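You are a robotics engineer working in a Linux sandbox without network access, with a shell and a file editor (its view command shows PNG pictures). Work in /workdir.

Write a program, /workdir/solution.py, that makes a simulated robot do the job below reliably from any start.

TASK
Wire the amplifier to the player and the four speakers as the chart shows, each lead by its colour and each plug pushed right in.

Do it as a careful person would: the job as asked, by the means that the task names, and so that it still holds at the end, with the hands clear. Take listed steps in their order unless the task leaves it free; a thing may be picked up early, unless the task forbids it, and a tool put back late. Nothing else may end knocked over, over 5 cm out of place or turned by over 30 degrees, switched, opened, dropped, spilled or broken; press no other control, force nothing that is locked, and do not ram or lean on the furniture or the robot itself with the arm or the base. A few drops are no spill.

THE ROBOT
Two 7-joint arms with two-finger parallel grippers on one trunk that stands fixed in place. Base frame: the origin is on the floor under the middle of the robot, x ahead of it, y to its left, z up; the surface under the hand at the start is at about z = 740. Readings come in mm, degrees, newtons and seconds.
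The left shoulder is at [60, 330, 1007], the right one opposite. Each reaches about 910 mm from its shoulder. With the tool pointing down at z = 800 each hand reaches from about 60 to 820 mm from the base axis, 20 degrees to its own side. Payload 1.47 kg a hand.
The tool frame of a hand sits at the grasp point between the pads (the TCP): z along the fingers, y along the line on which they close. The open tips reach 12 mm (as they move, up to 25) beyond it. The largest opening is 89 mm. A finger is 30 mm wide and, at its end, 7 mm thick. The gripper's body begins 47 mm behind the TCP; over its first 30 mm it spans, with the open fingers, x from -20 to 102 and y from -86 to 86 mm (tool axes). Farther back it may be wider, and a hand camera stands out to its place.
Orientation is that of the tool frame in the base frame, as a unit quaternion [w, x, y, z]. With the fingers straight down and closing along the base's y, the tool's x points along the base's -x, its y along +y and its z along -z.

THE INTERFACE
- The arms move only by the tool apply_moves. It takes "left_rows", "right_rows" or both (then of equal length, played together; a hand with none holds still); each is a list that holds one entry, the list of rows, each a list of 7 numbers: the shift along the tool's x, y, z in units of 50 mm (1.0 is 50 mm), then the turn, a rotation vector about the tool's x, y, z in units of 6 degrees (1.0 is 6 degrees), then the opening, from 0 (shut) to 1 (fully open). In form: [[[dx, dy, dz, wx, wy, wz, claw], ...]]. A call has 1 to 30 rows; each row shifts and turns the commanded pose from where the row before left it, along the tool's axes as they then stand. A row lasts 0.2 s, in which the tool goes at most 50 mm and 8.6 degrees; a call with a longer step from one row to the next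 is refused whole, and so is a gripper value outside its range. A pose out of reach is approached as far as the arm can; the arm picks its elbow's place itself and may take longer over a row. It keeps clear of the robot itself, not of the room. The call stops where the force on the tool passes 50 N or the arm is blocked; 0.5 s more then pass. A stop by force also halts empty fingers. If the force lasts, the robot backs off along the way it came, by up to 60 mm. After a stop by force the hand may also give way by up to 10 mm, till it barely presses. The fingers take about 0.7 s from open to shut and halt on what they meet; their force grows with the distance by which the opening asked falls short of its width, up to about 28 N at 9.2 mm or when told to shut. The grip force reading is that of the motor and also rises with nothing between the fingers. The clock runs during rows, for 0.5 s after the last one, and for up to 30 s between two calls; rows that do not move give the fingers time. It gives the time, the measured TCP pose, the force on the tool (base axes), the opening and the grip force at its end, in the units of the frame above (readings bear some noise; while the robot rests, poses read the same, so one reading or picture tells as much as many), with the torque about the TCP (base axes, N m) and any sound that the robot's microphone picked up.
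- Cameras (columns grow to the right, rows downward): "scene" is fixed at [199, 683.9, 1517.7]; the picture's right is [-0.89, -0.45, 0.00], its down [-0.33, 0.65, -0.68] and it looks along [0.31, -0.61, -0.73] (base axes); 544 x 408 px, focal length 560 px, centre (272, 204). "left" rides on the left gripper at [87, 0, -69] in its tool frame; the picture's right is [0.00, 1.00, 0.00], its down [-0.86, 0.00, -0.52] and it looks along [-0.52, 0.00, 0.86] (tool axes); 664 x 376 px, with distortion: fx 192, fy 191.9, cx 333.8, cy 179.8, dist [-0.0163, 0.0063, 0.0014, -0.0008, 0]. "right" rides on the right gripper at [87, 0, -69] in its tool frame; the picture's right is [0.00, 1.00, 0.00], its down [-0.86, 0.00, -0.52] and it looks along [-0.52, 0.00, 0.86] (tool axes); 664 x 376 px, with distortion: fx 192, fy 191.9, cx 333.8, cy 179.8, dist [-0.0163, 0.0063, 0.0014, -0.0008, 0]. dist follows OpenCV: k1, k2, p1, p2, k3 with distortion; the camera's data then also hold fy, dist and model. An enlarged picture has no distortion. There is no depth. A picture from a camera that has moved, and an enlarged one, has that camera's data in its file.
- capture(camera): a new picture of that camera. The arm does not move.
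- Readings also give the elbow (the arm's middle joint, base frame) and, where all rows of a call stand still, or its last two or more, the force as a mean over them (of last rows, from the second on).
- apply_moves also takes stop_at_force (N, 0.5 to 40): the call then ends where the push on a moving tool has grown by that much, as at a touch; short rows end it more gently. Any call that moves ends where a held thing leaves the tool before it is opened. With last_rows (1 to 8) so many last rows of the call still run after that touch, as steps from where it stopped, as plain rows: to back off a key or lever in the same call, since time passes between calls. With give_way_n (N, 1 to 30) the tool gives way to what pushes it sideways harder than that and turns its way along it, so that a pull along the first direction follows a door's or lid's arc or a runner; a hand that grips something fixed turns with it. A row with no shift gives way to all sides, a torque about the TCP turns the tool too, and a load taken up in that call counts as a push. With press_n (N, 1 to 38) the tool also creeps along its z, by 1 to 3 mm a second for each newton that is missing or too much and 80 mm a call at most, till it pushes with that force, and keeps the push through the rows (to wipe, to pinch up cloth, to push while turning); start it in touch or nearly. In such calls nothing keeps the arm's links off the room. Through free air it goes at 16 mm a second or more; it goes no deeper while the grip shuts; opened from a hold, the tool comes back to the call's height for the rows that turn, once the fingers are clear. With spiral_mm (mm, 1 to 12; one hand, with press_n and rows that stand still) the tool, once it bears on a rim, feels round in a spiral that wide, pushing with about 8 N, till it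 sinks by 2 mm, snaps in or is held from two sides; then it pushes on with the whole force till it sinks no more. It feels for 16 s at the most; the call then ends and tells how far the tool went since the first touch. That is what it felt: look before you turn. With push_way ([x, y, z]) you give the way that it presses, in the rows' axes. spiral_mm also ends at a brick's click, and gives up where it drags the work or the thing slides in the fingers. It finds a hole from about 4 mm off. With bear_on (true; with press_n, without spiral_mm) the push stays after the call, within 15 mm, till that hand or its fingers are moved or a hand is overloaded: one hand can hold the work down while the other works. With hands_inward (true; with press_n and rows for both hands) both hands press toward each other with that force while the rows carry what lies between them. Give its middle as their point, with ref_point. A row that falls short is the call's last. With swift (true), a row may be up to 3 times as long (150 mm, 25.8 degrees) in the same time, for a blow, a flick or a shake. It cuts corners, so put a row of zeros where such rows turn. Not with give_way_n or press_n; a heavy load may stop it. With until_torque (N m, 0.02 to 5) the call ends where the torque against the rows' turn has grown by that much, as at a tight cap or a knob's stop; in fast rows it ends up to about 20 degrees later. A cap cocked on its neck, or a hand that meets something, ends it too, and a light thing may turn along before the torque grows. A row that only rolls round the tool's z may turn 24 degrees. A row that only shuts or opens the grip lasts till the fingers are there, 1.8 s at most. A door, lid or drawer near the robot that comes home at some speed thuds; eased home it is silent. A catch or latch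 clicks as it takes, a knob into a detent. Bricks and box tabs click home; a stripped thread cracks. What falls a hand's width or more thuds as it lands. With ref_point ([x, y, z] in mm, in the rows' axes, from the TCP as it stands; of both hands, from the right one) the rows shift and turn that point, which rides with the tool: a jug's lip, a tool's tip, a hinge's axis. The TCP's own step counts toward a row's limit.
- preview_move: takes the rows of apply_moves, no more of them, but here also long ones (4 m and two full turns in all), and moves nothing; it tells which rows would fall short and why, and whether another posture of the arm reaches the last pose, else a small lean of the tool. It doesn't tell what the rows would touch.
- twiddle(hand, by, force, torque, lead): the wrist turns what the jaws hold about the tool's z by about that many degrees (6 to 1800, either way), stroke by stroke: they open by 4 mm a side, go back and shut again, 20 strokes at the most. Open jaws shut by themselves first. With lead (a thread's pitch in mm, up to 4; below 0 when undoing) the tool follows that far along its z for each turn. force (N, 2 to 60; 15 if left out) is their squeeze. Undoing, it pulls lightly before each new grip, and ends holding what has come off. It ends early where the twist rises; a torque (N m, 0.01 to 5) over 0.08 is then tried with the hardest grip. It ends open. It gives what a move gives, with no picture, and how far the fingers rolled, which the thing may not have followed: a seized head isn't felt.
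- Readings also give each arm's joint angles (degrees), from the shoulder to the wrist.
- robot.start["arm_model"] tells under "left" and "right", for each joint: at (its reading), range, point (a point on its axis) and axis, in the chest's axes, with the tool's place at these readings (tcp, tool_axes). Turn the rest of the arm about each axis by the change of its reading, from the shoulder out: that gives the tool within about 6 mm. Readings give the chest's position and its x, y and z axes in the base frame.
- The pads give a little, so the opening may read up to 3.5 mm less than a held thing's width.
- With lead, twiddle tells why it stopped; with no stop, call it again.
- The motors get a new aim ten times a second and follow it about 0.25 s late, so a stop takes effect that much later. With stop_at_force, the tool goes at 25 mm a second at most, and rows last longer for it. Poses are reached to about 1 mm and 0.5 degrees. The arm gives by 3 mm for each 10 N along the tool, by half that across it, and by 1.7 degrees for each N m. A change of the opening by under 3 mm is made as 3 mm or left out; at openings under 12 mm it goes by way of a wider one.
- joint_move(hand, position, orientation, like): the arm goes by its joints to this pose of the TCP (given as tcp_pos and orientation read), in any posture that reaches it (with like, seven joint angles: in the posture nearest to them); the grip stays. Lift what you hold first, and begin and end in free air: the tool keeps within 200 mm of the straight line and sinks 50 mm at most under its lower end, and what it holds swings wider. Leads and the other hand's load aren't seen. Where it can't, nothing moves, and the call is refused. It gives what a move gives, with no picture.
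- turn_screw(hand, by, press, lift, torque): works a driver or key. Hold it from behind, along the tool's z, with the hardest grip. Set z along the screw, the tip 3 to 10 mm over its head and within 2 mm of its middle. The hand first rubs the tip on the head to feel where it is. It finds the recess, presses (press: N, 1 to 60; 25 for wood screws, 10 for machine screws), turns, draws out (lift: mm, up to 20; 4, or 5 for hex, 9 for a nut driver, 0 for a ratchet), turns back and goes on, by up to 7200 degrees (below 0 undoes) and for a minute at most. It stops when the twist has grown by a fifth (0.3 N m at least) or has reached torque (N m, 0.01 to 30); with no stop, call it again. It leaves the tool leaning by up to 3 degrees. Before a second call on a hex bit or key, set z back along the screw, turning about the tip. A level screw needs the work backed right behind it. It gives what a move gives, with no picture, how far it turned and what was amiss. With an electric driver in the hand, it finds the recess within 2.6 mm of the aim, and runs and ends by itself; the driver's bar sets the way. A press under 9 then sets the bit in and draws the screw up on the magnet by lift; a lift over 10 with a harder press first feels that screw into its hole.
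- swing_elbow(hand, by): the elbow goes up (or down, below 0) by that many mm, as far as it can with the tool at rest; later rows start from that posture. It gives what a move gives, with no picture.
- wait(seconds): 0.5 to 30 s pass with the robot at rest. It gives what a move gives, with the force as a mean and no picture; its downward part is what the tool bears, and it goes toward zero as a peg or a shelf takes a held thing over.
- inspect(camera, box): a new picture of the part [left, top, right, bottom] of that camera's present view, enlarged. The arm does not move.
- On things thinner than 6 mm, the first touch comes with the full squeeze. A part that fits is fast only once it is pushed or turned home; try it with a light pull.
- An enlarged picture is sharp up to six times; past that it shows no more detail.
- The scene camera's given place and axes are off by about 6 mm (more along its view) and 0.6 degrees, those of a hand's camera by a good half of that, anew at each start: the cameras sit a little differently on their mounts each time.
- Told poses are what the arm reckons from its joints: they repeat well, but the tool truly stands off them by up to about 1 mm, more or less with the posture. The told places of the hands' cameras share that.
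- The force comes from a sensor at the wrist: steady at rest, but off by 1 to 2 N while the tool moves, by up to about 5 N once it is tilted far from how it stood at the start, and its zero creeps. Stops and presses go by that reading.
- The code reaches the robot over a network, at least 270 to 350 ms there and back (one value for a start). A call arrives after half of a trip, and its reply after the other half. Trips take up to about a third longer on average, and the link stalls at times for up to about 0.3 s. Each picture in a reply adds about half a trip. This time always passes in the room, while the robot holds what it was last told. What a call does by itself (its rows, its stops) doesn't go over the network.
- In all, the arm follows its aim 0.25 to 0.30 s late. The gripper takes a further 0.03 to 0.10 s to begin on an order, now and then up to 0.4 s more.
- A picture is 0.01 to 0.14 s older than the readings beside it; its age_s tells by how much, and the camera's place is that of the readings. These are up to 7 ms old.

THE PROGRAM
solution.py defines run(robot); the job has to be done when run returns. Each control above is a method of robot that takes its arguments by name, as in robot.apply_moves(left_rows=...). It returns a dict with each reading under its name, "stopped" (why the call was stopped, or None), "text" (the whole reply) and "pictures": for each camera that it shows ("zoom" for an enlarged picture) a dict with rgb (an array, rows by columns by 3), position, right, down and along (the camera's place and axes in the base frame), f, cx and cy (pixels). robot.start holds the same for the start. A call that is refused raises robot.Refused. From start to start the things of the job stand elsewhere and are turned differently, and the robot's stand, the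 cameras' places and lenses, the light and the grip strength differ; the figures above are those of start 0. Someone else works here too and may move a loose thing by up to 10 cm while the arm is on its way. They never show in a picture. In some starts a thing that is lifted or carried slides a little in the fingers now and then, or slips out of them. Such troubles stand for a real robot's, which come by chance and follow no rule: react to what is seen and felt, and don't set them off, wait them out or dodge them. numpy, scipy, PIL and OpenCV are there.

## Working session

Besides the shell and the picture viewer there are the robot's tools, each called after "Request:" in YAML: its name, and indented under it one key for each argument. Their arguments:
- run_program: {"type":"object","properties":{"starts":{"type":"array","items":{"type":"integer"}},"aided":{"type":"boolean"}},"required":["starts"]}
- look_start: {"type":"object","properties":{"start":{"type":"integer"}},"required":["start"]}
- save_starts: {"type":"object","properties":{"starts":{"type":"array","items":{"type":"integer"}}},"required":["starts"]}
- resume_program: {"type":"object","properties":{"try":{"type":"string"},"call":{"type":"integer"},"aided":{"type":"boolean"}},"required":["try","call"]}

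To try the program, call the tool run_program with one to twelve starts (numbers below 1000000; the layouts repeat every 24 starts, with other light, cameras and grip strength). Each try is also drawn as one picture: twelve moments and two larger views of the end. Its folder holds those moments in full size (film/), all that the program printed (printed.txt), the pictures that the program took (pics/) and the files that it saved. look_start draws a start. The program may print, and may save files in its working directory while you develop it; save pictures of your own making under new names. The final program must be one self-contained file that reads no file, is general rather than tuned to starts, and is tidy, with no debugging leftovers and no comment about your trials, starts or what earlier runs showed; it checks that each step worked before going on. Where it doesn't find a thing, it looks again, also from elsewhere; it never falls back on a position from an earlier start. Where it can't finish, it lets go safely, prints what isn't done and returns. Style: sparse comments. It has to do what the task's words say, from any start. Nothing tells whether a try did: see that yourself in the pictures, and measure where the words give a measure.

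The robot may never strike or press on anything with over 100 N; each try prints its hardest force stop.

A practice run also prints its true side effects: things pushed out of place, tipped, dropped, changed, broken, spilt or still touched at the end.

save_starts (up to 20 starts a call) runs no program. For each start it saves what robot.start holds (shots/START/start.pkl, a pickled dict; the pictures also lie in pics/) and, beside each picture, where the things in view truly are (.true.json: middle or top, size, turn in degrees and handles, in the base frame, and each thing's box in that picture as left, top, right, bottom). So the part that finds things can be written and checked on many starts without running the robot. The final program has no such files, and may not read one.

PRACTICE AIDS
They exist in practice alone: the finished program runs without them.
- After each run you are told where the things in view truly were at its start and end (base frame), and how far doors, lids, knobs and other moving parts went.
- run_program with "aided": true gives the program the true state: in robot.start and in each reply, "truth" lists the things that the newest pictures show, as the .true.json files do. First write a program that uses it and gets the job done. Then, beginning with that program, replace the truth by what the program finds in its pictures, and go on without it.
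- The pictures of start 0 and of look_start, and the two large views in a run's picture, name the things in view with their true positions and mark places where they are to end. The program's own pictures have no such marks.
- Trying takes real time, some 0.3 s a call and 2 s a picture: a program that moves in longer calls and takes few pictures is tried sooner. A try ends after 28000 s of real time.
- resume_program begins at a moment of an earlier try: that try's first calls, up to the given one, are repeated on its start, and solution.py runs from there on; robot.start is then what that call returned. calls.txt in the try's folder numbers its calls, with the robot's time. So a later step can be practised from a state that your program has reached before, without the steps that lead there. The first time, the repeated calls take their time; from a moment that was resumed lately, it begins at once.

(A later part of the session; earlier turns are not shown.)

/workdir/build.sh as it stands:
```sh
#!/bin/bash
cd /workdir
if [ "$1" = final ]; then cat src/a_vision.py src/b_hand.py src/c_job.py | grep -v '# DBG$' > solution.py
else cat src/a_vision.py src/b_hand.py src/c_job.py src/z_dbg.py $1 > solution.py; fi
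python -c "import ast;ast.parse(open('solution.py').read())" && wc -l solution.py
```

```bash
cd /workdir && cat src/b_hand.py src/z_dbg.py
```

```text
# ------------------------------------------------------------------- hands

FULL_OPENING = 88.9
HOVER_Z = TABLE + 138


class Setback(Exception):
    """A step did not work; the caller lets go, looks again and tries anew."""


class Snag(Setback):
    """A move was cut short."""


def tool_frame(yaw, pitch=0.0, roll=0.0):
    """Fingers down, the camera behind; a held plug points along yaw and pitch."""
    return Rotation.from_euler("ZYX", [yaw, -pitch, roll], degrees=True).as_matrix() * [-1, 1, -1]


def finger_reach(opening):
    """How far the fingertips stand beyond the TCP."""
    return np.sqrt(55 ** 2 - (opening / 2 - 9) ** 2) - 30


@lru_cache(None)
def hand_outline(opening):
    """Points on the outside of the fingers, their links, the body and the camera, in the tool frame."""
    finger, link = opening / 2 + 13, 52.5 + 0.41 * opening
    parts = [box((-16, 0, 16), (-finger, finger), (20, -15)), box((-25, 0, 25), (-50, 0, 50), [-45]),
             box([-57], (-18, 18), [-80]), box((80, 112), (-22, 22), [-58])]
    parts += [box((-10, 10), (-y, y), [z]) for y, z in np.linspace((finger, -18), (link, -37), 7)]
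    return np.vstack(parts)


class Hand:
    """One arm. Its yaw is not wrapped, as the wrist has a little under one turn of travel."""

    def __init__(self, robot, side):
        self.robot, self.side, self.sign = robot, side, 1 if side == "left" else -1
        self.reply = robot.start
        self.shoulder = np.add(robot.start["chest position"], robot.start["arm_model"][side]["point"][0])
        self.lens = robot.start["pictures"][side]
        self.mount = (self.frame.T @ (self.lens["position"] - self.pos),
                      self.frame.T @ np.array([self.lens[k] for k in ("right", "down", "along")]).T)
        self.shift, self.skew, self.cast = np.zeros(3), (0, 0, 0), (1, 1, 1)
        self.opening, self.idle_force = FULL_OPENING, self.reading("ft_force")
        self.resume()

    def reading(self, name):
        return np.array(self.reply[f"{self.side}_{name}"])

    @property
    def pos(self):
        return self.reading("tcp_pos")

    @property
    def frame(self):
        return Rotation.from_quat(np.roll(self.reading("orientation"), -1)).as_matrix()

    @property
    def width(self):
        return float(self.reading("grip_width"))

    def resume(self):
        """Go on from where the tool really is."""
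        self.aim, self.aim_frame = self.pos, self.frame
        rough = self.bearing(self.pos) + self.sign * (self.reading("joint angles")[6] + 180)
        yaw, dip, self.roll = Rotation.from_matrix(self.frame * [-1, 1, -1]).as_euler("ZYX", degrees=True)
        self.yaw, self.pitch = rough + wrap(yaw - rough), -dip

    def bearing(self, pos):
        return np.degrees(np.arctan2(pos[1] - self.shoulder[1], pos[0] - self.shoulder[0]))

    def wrist(self, pos, yaw):
        """The last joint's angle at this pose, were the elbow straight up."""
        return self.sign * (yaw - self.bearing(pos)) - 180

    def strain(self, pos, yaw):
        """0 for an easy pose, 1 at the limit of the arm's stretch or of its wrist."""
        stretch = (np.linalg.norm((pos - self.shoulder)[:2]) - 560) / 130
        return max(stretch, 0) + max(abs(self.wrist(pos, yaw)) - 180, 0) / 33

    def settle(self):
        """Rows are steps from the last aim, which is not told: keep its estimate near the readings."""
        miss = self.pos - self.aim
        turn = Rotation.from_matrix(self.aim_frame.T @ self.frame).as_rotvec()
        self.aim = self.aim + miss * (1.0 if np.linalg.norm(miss) > 2 else 0.4)
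        share = 1.0 if np.degrees(np.linalg.norm(turn)) > 1 else 0.3
        self.aim_frame = self.aim_frame @ Rotation.from_rotvec(share * turn).as_matrix()

    def play(self, rows, **options):
        """Run rows; False if they were cut short."""
        for first in range(0, len(rows), 30):
            self.reply = self.robot.apply_moves(**{f"{self.side}_rows": [rows[first:first + 30]]}, **options)
            cut_short = bool(self.reply["stopped"]) or "out of reach" in self.reply["text"]
            trace(self, rows, options)  # DBG
            if cut_short or "press_n" in options:
                self.resume()
                return not cut_short
        if np.any(np.array(rows)[:, :6]) and np.linalg.norm(self.reading("ft_force")) < 3:
            self.settle()
        return True

    def move(self, pos=None, yaw=None, pitch=None, roll=None, opening=None, step=45.0, **options):
        """Go in a straight line, step mm a row. False if the move was cut short."""
        pos = self.aim if pos is None else np.array(pos, float)
        present = self.yaw, self.pitch, self.roll
        angles = np.array([old if new is None else new for old, new in zip(present, (yaw, pitch, roll))])
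        self.opening = self.opening if opening is None else opening
        turn = angles - present
        count = int(max(1, np.ceil(np.linalg.norm(pos - self.aim) / step), np.ceil(np.linalg.norm(turn) / 7)))
        rows, shift, frame = [], (pos - self.aim) / count, self.aim_frame
        for i in range(count - 1, -1, -1):
            ahead = tool_frame(*(angles - turn * i / count))
            spin = Rotation.from_matrix(frame.T @ ahead).as_rotvec(degrees=True)
            rows.append(np.r_[frame.T @ shift / 50, spin / 6, self.opening / FULL_OPENING].tolist())
            frame = ahead
        self.aim, self.aim_frame, (self.yaw, self.pitch, self.roll) = pos, frame, angles
        return self.play(rows, **options)

    def go(self, *target, **options):
        if not self.move(*target, **options):
            raise Snag(f"the {self.side} hand was held up")

    def feel(self, *target, force=3.5, **options):
        """A slow move that ends at a touch: for all moves among the things."""
        self.go(*target, step=5, stop_at_force=force, **options)

    def stay(self, rows=1, opening=None, **options):
        self.opening = self.opening if opening is None else opening
        return self.play([[0.0] * 6 + [self.opening / FULL_OPENING]] * rows, **options)

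    def give_slack(self):
        """Go a little way with whatever pulls on the hand."""
        pull = (self.reading("ft_force") - self.idle_force) * (1, 1, 0)
        self.move(self.aim + 18 * pull / max(np.linalg.norm(pull), 0.8), step=5, stop_at_force=4)

    def withdraw(self):
        """Rise from among the things. A cable caught on a finger drops off when slack, or as the fingers spread."""
        if self.aim[2] > HOVER_Z - 4:
            return
        for opening in (35, 50, 70, FULL_OPENING, FULL_OPENING):
            if self.move([*self.aim[:2], HOVER_Z], step=5, stop_at_force=2.5):
                break
            note("CAUGHT", self.pos, self.reading("ft_force") - self.idle_force)  # DBG
            self.give_slack()
            self.stay(opening=max(opening, self.opening))
        self.stay(opening=FULL_OPENING)

    def set_posture(self, pos, yaw):
        """Well back from the things, lean the elbow the way that gives the wrist more travel.
        This also keeps the shoulder's first and third joints out of line."""
        lean = 1 if self.sign * yaw > 180 else -1
        joints = self.reading("joint angles")
        if abs(yaw - self.yaw) < 140 and lean * joints[1] < -20 and 25 < joints[2] < 140 and joints[0] > -160:
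            return
        station = np.array([360, np.clip(pos[1], *(self.shoulder[1] + (-300, 300))), TABLE + 230])
        yaw = self.easy_yaw(station, yaw)
        self.move([min(self.aim[0], 420), self.aim[1], max(self.aim[2], TABLE + 210)], pitch=0, roll=0)
        like = [-self.sign * self.bearing(station) - 80, -40 * lean, 80, 135, 40 * lean, 65,
                self.wrist(station, yaw) - 28 * lean]
        try:
            self.reply = self.robot.joint_move(
                hand=self.side, position=station.tolist(), like=[float(v) for v in like],
                orientation=np.roll(Rotation.from_matrix(tool_frame(yaw)).as_quat(), 1).tolist())
        except self.robot.Refused as refusal:
            note("REFUSED", refusal)  # DBG
            self.go(station, yaw, 0, 0)
        self.resume()
        trace(self, [], "JM")  # DBG

    def travel(self, pos, yaw, pitch=0.0, opening=None):
        """Take the empty hand over the tops of the things to a pose."""
        self.withdraw()
        self.set_posture(pos, yaw)
        self.go(pos, yaw, pitch, 0, opening)
        self.idle_force = self.reading("ft_force")

    def easy_yaw(self, pos, yaw):
        """The nearest yaw that leaves the wrist off its stops."""
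        middle = self.bearing(pos) + 180 * self.sign
        return float(np.clip(yaw, middle - 188, middle + 188))

    def forward_yaw(self, pos):
        """An easy yaw that faces the devices."""
        options = [self.easy_yaw(pos, turn) for turn in (0, 360 * self.sign)]
        return min(options, key=lambda yaw: max(abs(wrap(yaw)), 22) + abs(yaw - self.yaw) / 100)

    def park(self):
        pos = self.shoulder + [310, 150 * self.sign, 30]
        if np.linalg.norm(self.aim - pos) > 40:
            self.withdraw()
            self.move(pos, self.easy_yaw(pos, self.yaw), 0, 0)

    def picture(self, points):
        """An enlarged picture that takes in these points."""
        seen = ((np.array(points) - self.pos) @ self.frame - self.mount[0] - self.shift) @ self.mount[1]
        uv = self.lens["f"] * seen[:, :2] / np.maximum(seen[:, 2:], 20) + (self.lens["cx"], self.lens["cy"])
        whole = np.array(self.lens["rgb"].shape[1::-1])
        uv = np.clip(uv, 0, whole)
        size = whole * np.clip((np.ptp(uv, axis=0) / whole).max(), 1 / 6, 1)
        corner = np.clip((uv.min(0) + uv.max(0) - size) / 2, 0, whole - size)
        return self.robot.inspect(camera=self.side, box=[int(v) for v in (*corner, *(corner + size))])["pictures"]["zoom"]

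    def look(self, points):
        picture = self.picture(points)
        keep(self, picture)  # DBG
        return View(picture, self.frame @ self.shift, self.skew, self.cast)

    def calibrate(self):
        """Find the camera's true place from the open fingers, seen against the table."""
        fits = []
        for x, y in ((335, 130), (310, 220), (350, 40), (290, 100), (370, 180)):
            pos = np.array([x, y * self.sign + 60, TABLE + 165])
            self.travel(pos, self.forward_yaw(pos), -26, FULL_OPENING)
            around = self.pos + box((-28, 28), (-62, 62), (0, 18)) @ self.frame.T
            fits.append(fit_camera(self.picture(around), self.pos, self.frame, self.width))
            note("calibrated", self.side, fits[-1])  # DBG
            if fits[-1][3] > 0.25:
                break
        self.shift, self.skew, self.cast, _ = max(fits, key=lambda fit: fit[3])

    def between_fingers(self, view):
        """A test of whether points show through the gap between the fingers."""
        eye, frame, pos, half = (view.origin - self.pos) @ self.frame, self.frame, self.pos, self.width / 2

        def visible(points):
            sight = (points - pos) @ frame - eye
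            return np.abs(eye[1] + sight[..., 1] * (-15 - eye[0]) / sight[..., 0]) < half - 0.8
        return visible


import time as _time, pickle as _pickle
_T0 = _time.time()
_N = [0, 0.0]
def _f(v):
    if isinstance(v, (float, np.floating)): return '%.2f' % v if abs(v) < 3 else '%.1f' % v
    if isinstance(v, dict): return ' '.join('%s%s' % (k, _f(x)) for k, x in v.items())
    if isinstance(v, Plug): return _f([v.pos, v.yaw, v.pitch, v.score])
    if isinstance(v, (list, tuple, np.ndarray)): return '(' + ','.join(_f(x) for x in v) + ')'
    return str(v)
def _log(s):
    with open('log.txt', 'a') as f: f.write(s + '\n')
def note(*a):
    _log('[%d] ' % _N[1] + ' '.join(_f(v) for v in a))
def trace(h, rows, options):
    r = h.reply; _N[1] = r['time_s']
    odd = [l[:150] for l in r['text'].split('\n') if not l.startswith(('left_', 'right_', 'chest', 'time_s')) and 'allow a turn' not in l and 'stops so far' not in l]
    _log('    %s t%.0f n%d aim%s yaw%.0f/%.0f/%.0f at%s F%s T%s w%.1f j%s %s %s' % (h.side[0], r['time_s'], len(rows), _f(h.aim), h.yaw, h.pitch, h.roll, _f(h.pos), _f(h.reading('ft_force')), _f(h.reading('ft_torque')), h.width,
         ','.join('%.0f' % v for v in h.reading('joint angles')), options or '', odd or ''))
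def keep(h, picture):
    _N[0] += 1
    p = dict(picture); p['rgb'] = cv2.imencode('.png', picture['rgb'])[1]
    with open('views.pkl', 'ab') as f: _pickle.dump((_N[0], p, h.frame @ h.shift, h.skew, h.cast, h.pos, h.frame, h.width, h.side), f)
    _log('    view %d' % _N[0])
def print(*a):
    import builtins
    _log('!! ' + ' '.join(map(str, a)))
```

```bash
cd /workdir && cat src/a_vision.py
```

```text
"""Wire the amplifier to the player and the four speakers. Units: mm, degrees, newtons."""
from collections import Counter
from dataclasses import dataclass, field, replace
from functools import cached_property, lru_cache, partial
from itertools import product

import cv2
import numpy as np
from PIL import Image, ImageDraw, ImageFont
from scipy.ndimage import map_coordinates, maximum_filter1d
from scipy.spatial.transform import Rotation

TABLE = 740.0
SOCKET_Z = TABLE + 45
DEPTH = 80.0
UP = np.array([0.0, 0.0, 1.0])

# A plug, measured from the middle of its barrel.
RADIUS, BARREL, PIN_TIP, BOOT = 6.0, 13.0, 27.0, 24.0
CABLE_LENGTH = 400.0

SPEAKERS = ("FL", "RL", "FR", "RR")
WIDTH = {"AMPLIFIER": 260.0, "PLAYER": 100.0, **dict.fromkeys(SPEAKERS, 70.0)}
HEIGHT = {"AMPLIFIER": 72.0, "PLAYER": 72.0, **dict.fromkeys(SPEAKERS, 100.0)}

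# The chart: each lead's two sockets, as (device, offset to the left of its middle).
CHART = {
    "blue": (("AMPLIFIER", 63.0), ("RL", 0.0)),
    "red": (("AMPLIFIER", -21.0), ("PLAYER", -22.0)),
    "yellow": (("AMPLIFIER", -63.0), ("FR", 0.0)),
    "white": (("AMPLIFIER", 21.0), ("PLAYER", 22.0)),
    "green": (("AMPLIFIER", 105.0), ("FL", 0.0)),
    "purple": (("AMPLIFIER", -105.0), ("RR", 0.0)),
}
HUES = {"red": 30, "yellow": 80, "green": 166, "blue": -107, "purple": -57}


# ---------------------------------------------------------------- geometry

def wrap(angle):
    return (angle + 180) % 360 - 180


def unit(v):
    return v / np.linalg.norm(v, axis=-1, keepdims=True)


def heading(yaw, pitch=0.0):
    yaw, pitch = np.broadcast_arrays(np.radians(yaw), np.radians(pitch))
    return np.stack([np.cos(yaw) * np.cos(pitch), np.sin(yaw) * np.cos(pitch), np.sin(pitch)], -1)


def left_of(yaw):
    return heading(np.add(yaw, 90))


def box(xs, ys, zs):
    return np.array([(x, y, z) for x in xs for y in ys for z in zs], float)


def climb(score, start, spread, rounds=8, count=160):
    """Maximise a vectorised score near start (cross-entropy method)."""
    rng = np.random.default_rng(0)
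    best, mean, spread = np.array(start, float), np.array(start, float), np.array(spread, float)
    for _ in range(rounds):
        trials = np.vstack([best, mean, mean + spread * rng.standard_normal((count, len(mean)))])
        values = score(trials)
        elite = trials[np.argsort(-values)[:count // 10]]
        best, mean, spread = elite[0], elite.mean(0), 0.7 * elite.std(0) + 0.3 * spread
    return best, values.max()


@dataclass
class Device:
    name: str
    x: float  # x, y: the middle of the face that bears the sockets
    y: float
    yaw: float

    def point(self, back=0.0, left=0.0, z=TABLE):
        back, left, z = (np.asarray(v, float)[..., None] for v in (back, left, z))
        return np.array([self.x, self.y, 0]) + back * heading(self.yaw) + left * left_of(self.yaw) + z * UP

    def corners(self, z=TABLE):
        half = WIDTH[self.name] / 2
        return self.point([0, 0, DEPTH, DEPTH], [-half, half, half, -half], z)

    def distance(self, points):
        """Level distance from the footprint, negative inside it."""
        d = points - self.point(DEPTH / 2)
        out = np.abs(np.stack([d @ heading(self.yaw), d @ left_of(self.yaw)], -1))
        out -= [DEPTH / 2, WIDTH[self.name] / 2]
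        return np.linalg.norm(np.maximum(out, 0), axis=-1) + np.minimum(out.max(-1), 0)


@dataclass
class Plug:
    pos: np.ndarray
    yaw: float
    pitch: float = 0.0
    score: float = 0.0

    def point(self, ahead, left=0.0):
        ahead, left = (np.asarray(v, float)[..., None] for v in (ahead, left))
        return self.pos + ahead * heading(self.yaw, self.pitch) + left * left_of(self.yaw)

    def strip(self, aheads, lefts):
        return self.point(aheads[:, None], lefts)

    def distance(self, points):
        """Level distance from the barrel, the pin or the boot, negative inside them."""
        ahead, side = (points - self.pos) @ heading(self.yaw), np.abs((points - self.pos) @ left_of(self.yaw))
        parts = ((-BARREL - 2, BARREL, RADIUS), (BARREL, PIN_TIP, 1.8), (-BOOT, -BARREL, 3.0))
        return np.min([np.max([rear - ahead, ahead - front, side - radius], 0) for rear, front, radius in parts], 0)


# ------------------------------------------------------------------ vision

class View:
    """An undistorted picture with its camera's pose."""

    def __init__(self, picture, shift=(0, 0, 0), turn=(0, 0, 0), cast=(1, 1, 1)):
        self.rgb = cv2.GaussianBlur(np.float32(picture["rgb"]) / np.float32(cast), (0, 0), 0.7)
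        self.grey = self.rgb.mean(2)
        self.origin = np.array(picture["position"]) + shift
        axes = np.array([picture[k] for k in ("right", "down", "along")]).T
        self.axes = axes @ Rotation.from_rotvec(turn, degrees=True).as_matrix()
        self.f = picture["f"]
        self.centre = np.array([picture["cx"], picture["cy"]]) - 0.5
        self.open = np.ones(self.grey.shape, "f4")

    def hide(self, points):
        """Leave what the hull of these points covers out of the search for leads."""
        uv = np.clip(self.project(points), -3000, 3000)
        cv2.fillConvexPoly(self.open, cv2.convexHull(np.int32(uv)), 0)

    def project(self, points):
        d = (points - self.origin) @ self.axes
        return self.f * d[..., :2] / np.maximum(d[..., 2:], 1) + self.centre

    def sees(self, points):
        uv = self.project(points)
        return ((uv > 1) & (uv < np.array(self.grey.shape[::-1]) - 2)).all(-1)

    def sample(self, image, points):
        uv = self.project(points)
        return map_coordinates(image, [uv[..., 1], uv[..., 0]], order=1, mode="nearest")

    def plan(self, image, xs, ys, z):
        """The image as it would lie on a level plane: rows along x, columns along y."""
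        grid = np.stack(np.broadcast_arrays(xs[:, None], ys[None], z), -1)
        uv = np.float32(self.project(grid))
        return cv2.remap(image, uv[..., 0], uv[..., 1], cv2.INTER_LINEAR)

    def along_ray(self, point, z):
        d = point - self.origin
        return self.origin + d * (z - self.origin[2]) / d[2]

    def chroma(self):
        r, g, b = np.moveaxis(self.rgb, 2, 0)
        return (r - g) / 2 ** 0.5, (r + g - 2 * b) / 6 ** 0.5

    @cached_property
    def background(self):
        """Brightness of the table round each pixel."""
        usual = np.percentile(self.grey, 75)
        bare = np.where((self.grey < 0.45 * usual) | (np.hypot(*self.chroma()) > 0.2 * usual), usual, self.grey)
        small = np.uint8(np.clip(cv2.resize(bare, None, fx=0.2, fy=0.2, interpolation=cv2.INTER_AREA), 0, 255))
        smooth = cv2.GaussianBlur(np.float32(cv2.medianBlur(small, max(int(self.f / 14) | 1, 25))), (0, 0), 2)
        return np.maximum(cv2.resize(smooth, self.grey.shape[::-1]), 0.6 * usual)

    def clutter(self):
        """1 where something other than bare table shows."""
        level = self.background
        odd = (np.hypot(*self.chroma()) > 0.15 * level) | (np.abs(self.grey / level - 1) > 0.28)
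        return np.float32(odd | (self.open < 1))

    def ink(self, colour):
        """How much each pixel looks like that lead, from about 0 to 1."""
        a, b = self.chroma()
        size, level = np.hypot(a, b), self.background
        if colour == "white":
            plain = np.clip(2 - size / level / 0.1, 0, 1)
            return np.clip((self.grey / level - 1) / 0.3, -0.3, 1) * plain * self.open
        off = np.abs(wrap(np.degrees(np.arctan2(b, a)) - HUES[colour]))
        return np.clip(size / level / 0.35, 0, 1) * np.clip((24 - off) / 10, 0, 1) * self.open

    def inks(self, colours):
        """1 where any of these leads shows."""
        return np.float32(np.max([0 * self.open] + [self.ink(colour) for colour in colours], 0) > 0.6)


def share_of(views, images, points):
    """The mean of the images at the points; the later view counts, and 1 where none sees a point."""
    values = 1.0
    for view, image in zip(views, images):
        values = np.where(view.sees(points), view.sample(image, points), values)
    return values.mean()


def finger_outline(width):
    """Points just inside and just outside the open fingers' outline, in the tool frame."""
    h = width / 2
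    edges = (((15, h + 3, 11), (15, h + 6, 11), (0.6, 0, 0.7)),
             ((-9, h, 11), (10, h, 11), (0, -0.8, 0.3)),
             ((-14.8, h, 1), (-14.8, h, 8), (0, -0.9, 0)),
             ((15.6, h + 7, -3), (15.6, h + 7, 9), (0, 0.9, 0)))
    points = np.vstack([np.linspace(a, b, 10) for a, b, _ in edges])
    normals = np.repeat([n for _, _, n in edges], 10, 0)
    points, normals = (np.vstack([v, v * [1, -1, 1]]) for v in (points, normals))
    return points, normals


def fit_camera(picture, tcp, frame, width):
    """From where a camera's own fingers show: its true offset (tool frame), its roll, its colour cast,
    and the contrast of the faintest edge."""
    view = View(picture)
    points, normals = (v @ frame.T for v in finger_outline(width))
    level = np.percentile(view.grey, 75)

    def contrast(trials, reach):
        seen = tcp + points - (trials[:, :3] @ frame.T)[:, None] - view.origin
        seen -= np.radians(trials[:, 3, None, None]) * np.cross(view.axes[:, 2], seen)
        step = [view.sample(view.grey, view.origin + seen + k * reach * normals) for k in (1, -1)]
        return np.clip((step[0] - step[1]) / level, -0.2, 0.8)

    grid = np.mgrid[-12:13:1.5, -12:13:1.5, -14:15:1.5, 0:1].reshape(4, -1).T
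    best = grid[contrast(grid, 1.5).mean(1).argmax()]
    best, _ = climb(lambda t: contrast(t, 0.8).mean(1), best, (1, 1, 1, 0.3))
    best, _ = climb(lambda t: contrast(t, 0.35).mean(1), best, (0.4, 0.4, 0.4, 0.2))
    table = view.rgb[(view.grey > 0.8 * level) & (view.grey < 1.1 * level)]
    cast = np.median(table / table.mean(1, keepdims=True), 0)
    return best[:3], (0, 0, best[3]), cast, contrast(best[None], 0.6).reshape(8, -1).mean(1).min()


def lettering(text, width, height):
    canvas = Image.new("L", (800, 160))
    ImageDraw.Draw(canvas).text((20, 20), text, 255, ImageFont.load_default(100), stroke_width=3)
    return np.float32(canvas.crop(canvas.getbbox()).resize((width, height), Image.LANCZOS)) / 255


@lru_cache(None)
def top_pattern(name):
    """A device's top, at 1 pixel a mm: rows run back from the face, columns to the left."""
    speaker = name in SPEAKERS
    top = np.zeros((4 * 76, 4 * 64) if speaker else (4 * 28, 4 * 88), "f4")
    top[4 * 56:] = 0.7
    text = lettering(name, *{"AMPLIFIER": (276, 38), "PLAYER": (198, 38)}.get(name, (112, 64)))
    row, col = (105 if speaker else 58) - text.shape[0] // 2, (top.shape[1] - text.shape[1]) // 2 - 3 * speaker
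    top[row:row + text.shape[0], col:col + text.shape[1]] = text[::-1, ::-1]
    return cv2.resize(cv2.GaussianBlur(top, (0, 0), 2.5), None, fx=0.25, fy=0.25, interpolation=cv2.INTER_AREA)


def fit_device(view, guess, label_only=False):
    """Refine a device's place by its top. Also gives the match, 1 at best."""
    top = top_pattern(guess.name)
    back, left = np.indices(top.shape) + np.array([0.5, 0.5 - top.shape[1] / 2])[:, None, None]
    busy = np.abs(cv2.Laplacian(cv2.blur(top, (3, 3)), -1)) > 0.005
    keep = (busy | (np.arange(top.size).reshape(top.shape) % 5 == 0)) & (back > 4)
    if label_only:
        keep = (np.abs(back - 26) < 11) & (np.abs(left) < 18)
    back, left, model = back[keep], left[keep], unit(top[keep] - top[keep].mean())
    z = TABLE + HEIGHT[guess.name]

    def score(trials):
        seen = view.sample(view.grey, np.array([Device(guess.name, *t).point(back, left, z) for t in trials]))
        seen -= seen.mean(1, keepdims=True)
        return seen @ model / (np.linalg.norm(seen, axis=1) + 1)

    best, quality = climb(score, (guess.x, guess.y, guess.yaw), (0.8, 0.8, 1.5), 6, 50)
    return Device(guess.name, *best), quality


def match_turned(plan, pattern, anchor, yaws, count, normalise=False):
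    """The best matches of a pattern in a plan, as (value, row, column, yaw) of its anchor pixel."""
    reach = int(np.hypot(*np.maximum(anchor, np.subtract(pattern.shape, anchor)))) + 1
    best, best_yaw = np.full(plan.shape, -9, "f4"), np.zeros(plan.shape)
    for yaw in yaws:
        turn = cv2.getRotationMatrix2D(anchor[::-1], yaw, 1)
        turn[:, 2] += reach - np.array(anchor[::-1])
        kernel, mask = (cv2.warpAffine(a, turn, (2 * reach + 1,) * 2) for a in (pattern, np.ones_like(pattern)))
        value = cv2.filter2D(plan, -1, kernel)
        if normalise:
            mean, square = (cv2.filter2D(a, -1, mask / pattern.size) for a in (plan, plan ** 2))
            value = (value / pattern.size - mean * pattern.mean()) / pattern.std()
            value /= np.sqrt(np.maximum(square - mean ** 2, 200))
        best_yaw[value > best] = yaw
        best = np.maximum(best, value)
    found = []
    for _ in range(count):
        row, col = np.unravel_index(best.argmax(), best.shape)
        found.append((float(best[row, col]), row, col, best_yaw[row, col]))
        cv2.circle(best, (int(col), int(row)), 30 if normalise else 11, -9, -1)
    return found


def find_devices(view, xs, ys):
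    """The devices whose tops show whole in the view: name -> (device, match)."""
    found = {}
    for kind in ("AMPLIFIER", "PLAYER", "RL"):
        top, z = top_pattern(kind), TABLE + HEIGHT[kind]
        anchor = ((top.shape[0] - 1) / 2, (top.shape[1] - 1) / 2)
        yaws, count = (range(-48, 49, 8), 4) if kind in SPEAKERS else (range(-30, 31, 4), 2)
        for value, row, col, yaw in match_turned(view.plan(view.grey, xs, ys, z), top, anchor, yaws, count, True):
            if value < 0.55:
                break
            x, y, _ = np.array([xs[row], ys[col], 0]) - top.shape[0] / 2 * heading(yaw)
            device, quality = fit_device(view, Device(kind, x, y, yaw))
            if kind in SPEAKERS and quality > 0.7:
                labels = {name: fit_device(view, Device(name, device.x, device.y, device.yaw), True)[1]
                          for name in SPEAKERS}
                device.name = max(labels, key=labels.get)
                device, quality = fit_device(view, device)
                quality = min(quality, labels[device.name])
            whole = view.sees(device.point([5, 5, top.shape[0] - 12], [-30, 30, 0], z)).all()
            if whole and quality > max(0.76, found.get(device.name, (0, 0))[1]):
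                found[device.name] = device, quality
    return found


@lru_cache(None)
def plug_pattern():
    ahead, side = np.mgrid[-40:31, -15:16]
    side = np.abs(side)
    parts = ((1.0, (np.abs(ahead) <= 12) & (side <= 4)),
             (0.25, (ahead <= -16) & (ahead >= -32) & (side <= 1)),
             (-0.6, (np.abs(ahead) <= 12) & (side >= 10) & (side <= 12)),
             (-0.3, (ahead <= -19) & (ahead >= -30) & (side >= 6) & (side <= 8)),
             (-0.6, (ahead >= 19) & (ahead <= 26) & (side <= 6)))
    return np.float32(sum(weight * part / part.sum() for weight, part in parts))


def find_plugs(view, colour, xs, ys):
    """Things shaped like a plug of that colour, best first, placed as if they lay on the table."""
    z = TABLE + RADIUS
    plan = view.plan(view.ink(colour), xs, ys, z) * (0.86 if colour == "white" else 1)
    plugs = []
    for value, row, col, yaw in match_turned(plan, plug_pattern(), (40, 15), range(0, 360, 10), 6):
        plug = Plug(np.array([xs[row], ys[col], z]), wrap(yaw), 0.0, value)
        if value > 0.72 and all(other.distance(plug.pos) > 3 for other in plugs):
            plugs.append(plug)
    return plugs


def lies_under(view, colour, plug):
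    """Whether another lead crosses over the plug: it then shows on the plug and on both sides of it."""
    points = plug.strip(np.arange(-BOOT - 10, PIN_TIP + 10), (9, 0, -9))
    left, middle, right = view.sample(view.inks(set(CHART) - {colour}), points).T
    flanks = np.minimum(maximum_filter1d(left, 21), maximum_filter1d(right, 21))
    return np.minimum(middle, flanks)[10:-10].max() > 0.5


def follow_cable(view, colour, start, yaw):
    """Points 5 mm apart along a cable, as far as it shows (beam search)."""
    own = view.ink(colour)
    image, turns = np.maximum(own, 0.4 * view.inks(CHART)), np.arange(-30, 31, 7.5)
    paths, yaws, scores = start[None, None], np.array([yaw]), np.zeros(1)
    for _ in range(int(CABLE_LENGTH / 5)):
        yaws, paths = (yaws[:, None] + turns).ravel(), np.repeat(paths, len(turns), 0)
        heads = paths[:, -1] + 5 * heading(yaws)
        scores = (scores[:, None] - (turns / 45) ** 2).ravel() + view.sample(image, heads) * view.sees(heads)
        order = np.argsort(-scores)
        _, distinct = np.unique(np.c_[heads[:, :2] // 1.5, yaws // 15][order], axis=0, return_index=True)
        best = order[np.sort(distinct)[:120]]
        paths, yaws, scores = np.concatenate([paths, heads[:, None]], 1)[best], yaws[best], scores[best]
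    return paths[0, :np.cumsum(view.sample(own, paths[0]) * view.sees(paths[0]) - 0.4).argmax() + 1]


def fit_cable(view, colour, guess):
    """The straight stretch of cable next to the guess."""
    ink, stretches = view.ink(colour), []
    for left, turn in product(range(-10, 11), range(-20, 21, 5)):
        stretch = Plug(guess.point(0, left), guess.yaw + turn)
        stretch.score = view.sample(ink, stretch.strip(np.arange(-15, 16, 3), (-1, 0, 1))).mean() - abs(left) / 60
        stretches.append(stretch)
    return max(stretches, key=lambda stretch: stretch.score)


def barrel_outline(origin, trials):
    """Points on the barrel's outline as seen from origin, and the way out at each."""
    pos, axis = trials[:, None, :3], heading(trials[:, 3], trials[:, 4])[:, None]
    sight = unit(pos - origin)
    side = unit(np.cross(axis, sight))
    rise = np.cross(axis, side) * np.sign((axis * sight).sum(-1, keepdims=True))
    along = np.linspace(-11, 11, 10)[:, None]
    front, rear = np.linspace(-0.8, 0.8, 10)[:, None], np.array([-0.8, -0.72, 0.72, 0.8])[:, None]
    parts = [(along * axis + k * RADIUS * side, k * side) for k in (1, -1)]
    for end, across in ((1, front), (-1, rear)):
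        rim = RADIUS * (across * side + end * np.sqrt(1 - across ** 2) * rise)
        parts.append((end * BARREL * axis + rim, end * axis))
    return (pos + np.concatenate([p for p, _ in parts], 1),
            np.concatenate([np.broadcast_to(n, p.shape) for p, n in parts], 1))


def fit_plug(views, colour, guess, spread):
    inks = [view.ink(colour) for view in views]

    def score(trials, reach):
        total = -0.0002 * np.abs(trials[:, 4])
        for view, ink in zip(views, inks):
            points, out = barrel_outline(view.origin, trials)
            total += (view.sample(ink, points - reach * out) - view.sample(ink, points + reach * out)).mean(1)
        return total / len(views)

    best, _ = climb(lambda t: score(t, 1.6), (*guess.pos, guess.yaw, guess.pitch), spread)
    best, quality = climb(lambda t: score(t, 0.6), best, 0.35 * np.array(spread))
    return Plug(best[:3], wrap(best[3]), best[4], quality)


def crossing(lines):
    """The point nearest to lines given as (point, direction)."""
    weights = [np.eye(3) - np.outer(unit(d), unit(d)) for _, d in lines]
    return np.linalg.solve(sum(weights), sum(w @ p for w, (p, _) in zip(weights, lines)))


def fit_socket(view, guess, yaw, visible=None):
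    """The middle of the ring near guess, on its level, and how clearly it shows.
    Without a test of what is visible, only the arc that a plug would leave free counts."""
    angles = np.linspace(0, 2 * np.pi, 48, endpoint=False)[:, None]
    spokes = np.cos(angles) * left_of(yaw) + np.sin(angles) * UP
    spokes, radii = np.vstack([spokes, spokes[::3]]), np.repeat([8.1, 2.8], [48, 16])[:, None]
    arc = (radii[:, 0] > RADIUS) & (spokes[:, 2] > -0.6)
    steps = np.array([heading(yaw), left_of(yaw)])
    image = np.log(view.grey + 10)

    def score(trials):
        middle = guess + (trials @ steps)[:, None]
        inner, ring, outer = (view.sample(image, middle + (radii + d) * spokes) for d in (-1.2, 0, 1.2))
        weight = visible(middle + radii * spokes) if visible else arc
        return (np.clip(ring - np.maximum(inner, outer), -0.1, 0.25) * weight).sum(-1) / (weight.sum(-1) + 8) / 0.25

    grid = np.mgrid[-12:12.1:0.6, -8:8.1:0.5].reshape(2, -1).T
    best, quality = climb(score, grid[score(grid).argmax()], (0.5, 0.4), 3, 60)
    return guess + best @ steps, quality


def cable_under(view, colour, ring):
    """Whether another lead runs along the panel under the plug in a socket."""
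    others = view.inks(set(CHART) - {colour})
    flanks = view.sample(others, ring + box([-2], (-12, -11, -10, 10, 11, 12), range(-14, 5))).reshape(2, 3, -1)
    on_top = view.sample(others, ring + box([-2], (-2, 0, 2), (3, 4, 5)))
    return flanks.mean(1).max(1).min() > 0.8 and on_top.mean() < 0.5


def barrel_end(view, colour, top, way, offsets):
    """How far along way from top the barrel's colour ends, seen against a dark panel."""
    a, b = view.chroma()
    hue = np.radians(HUES.get(colour, 0))
    image = 0.35 * view.grey + (colour != "white") * (a * np.cos(hue) + b * np.sin(hue))
    across = np.array([-2.8, -2.2, 2.2, 2.8])[:, None]
    rim = top + across * np.cross(UP, way) - across ** 2 / (2 * RADIUS) * UP
    before, after = (view.sample(image, rim + (offsets[:, None, None] + d) * way).mean(1) for d in (-0.8, 0.8))
    drop = (before - after) / (np.abs(before).max() + 5)
    return offsets[drop.argmax()], drop.max()
```

```bash
cd /workdir && ./build.sh
```

```text
1475 solution.py
```

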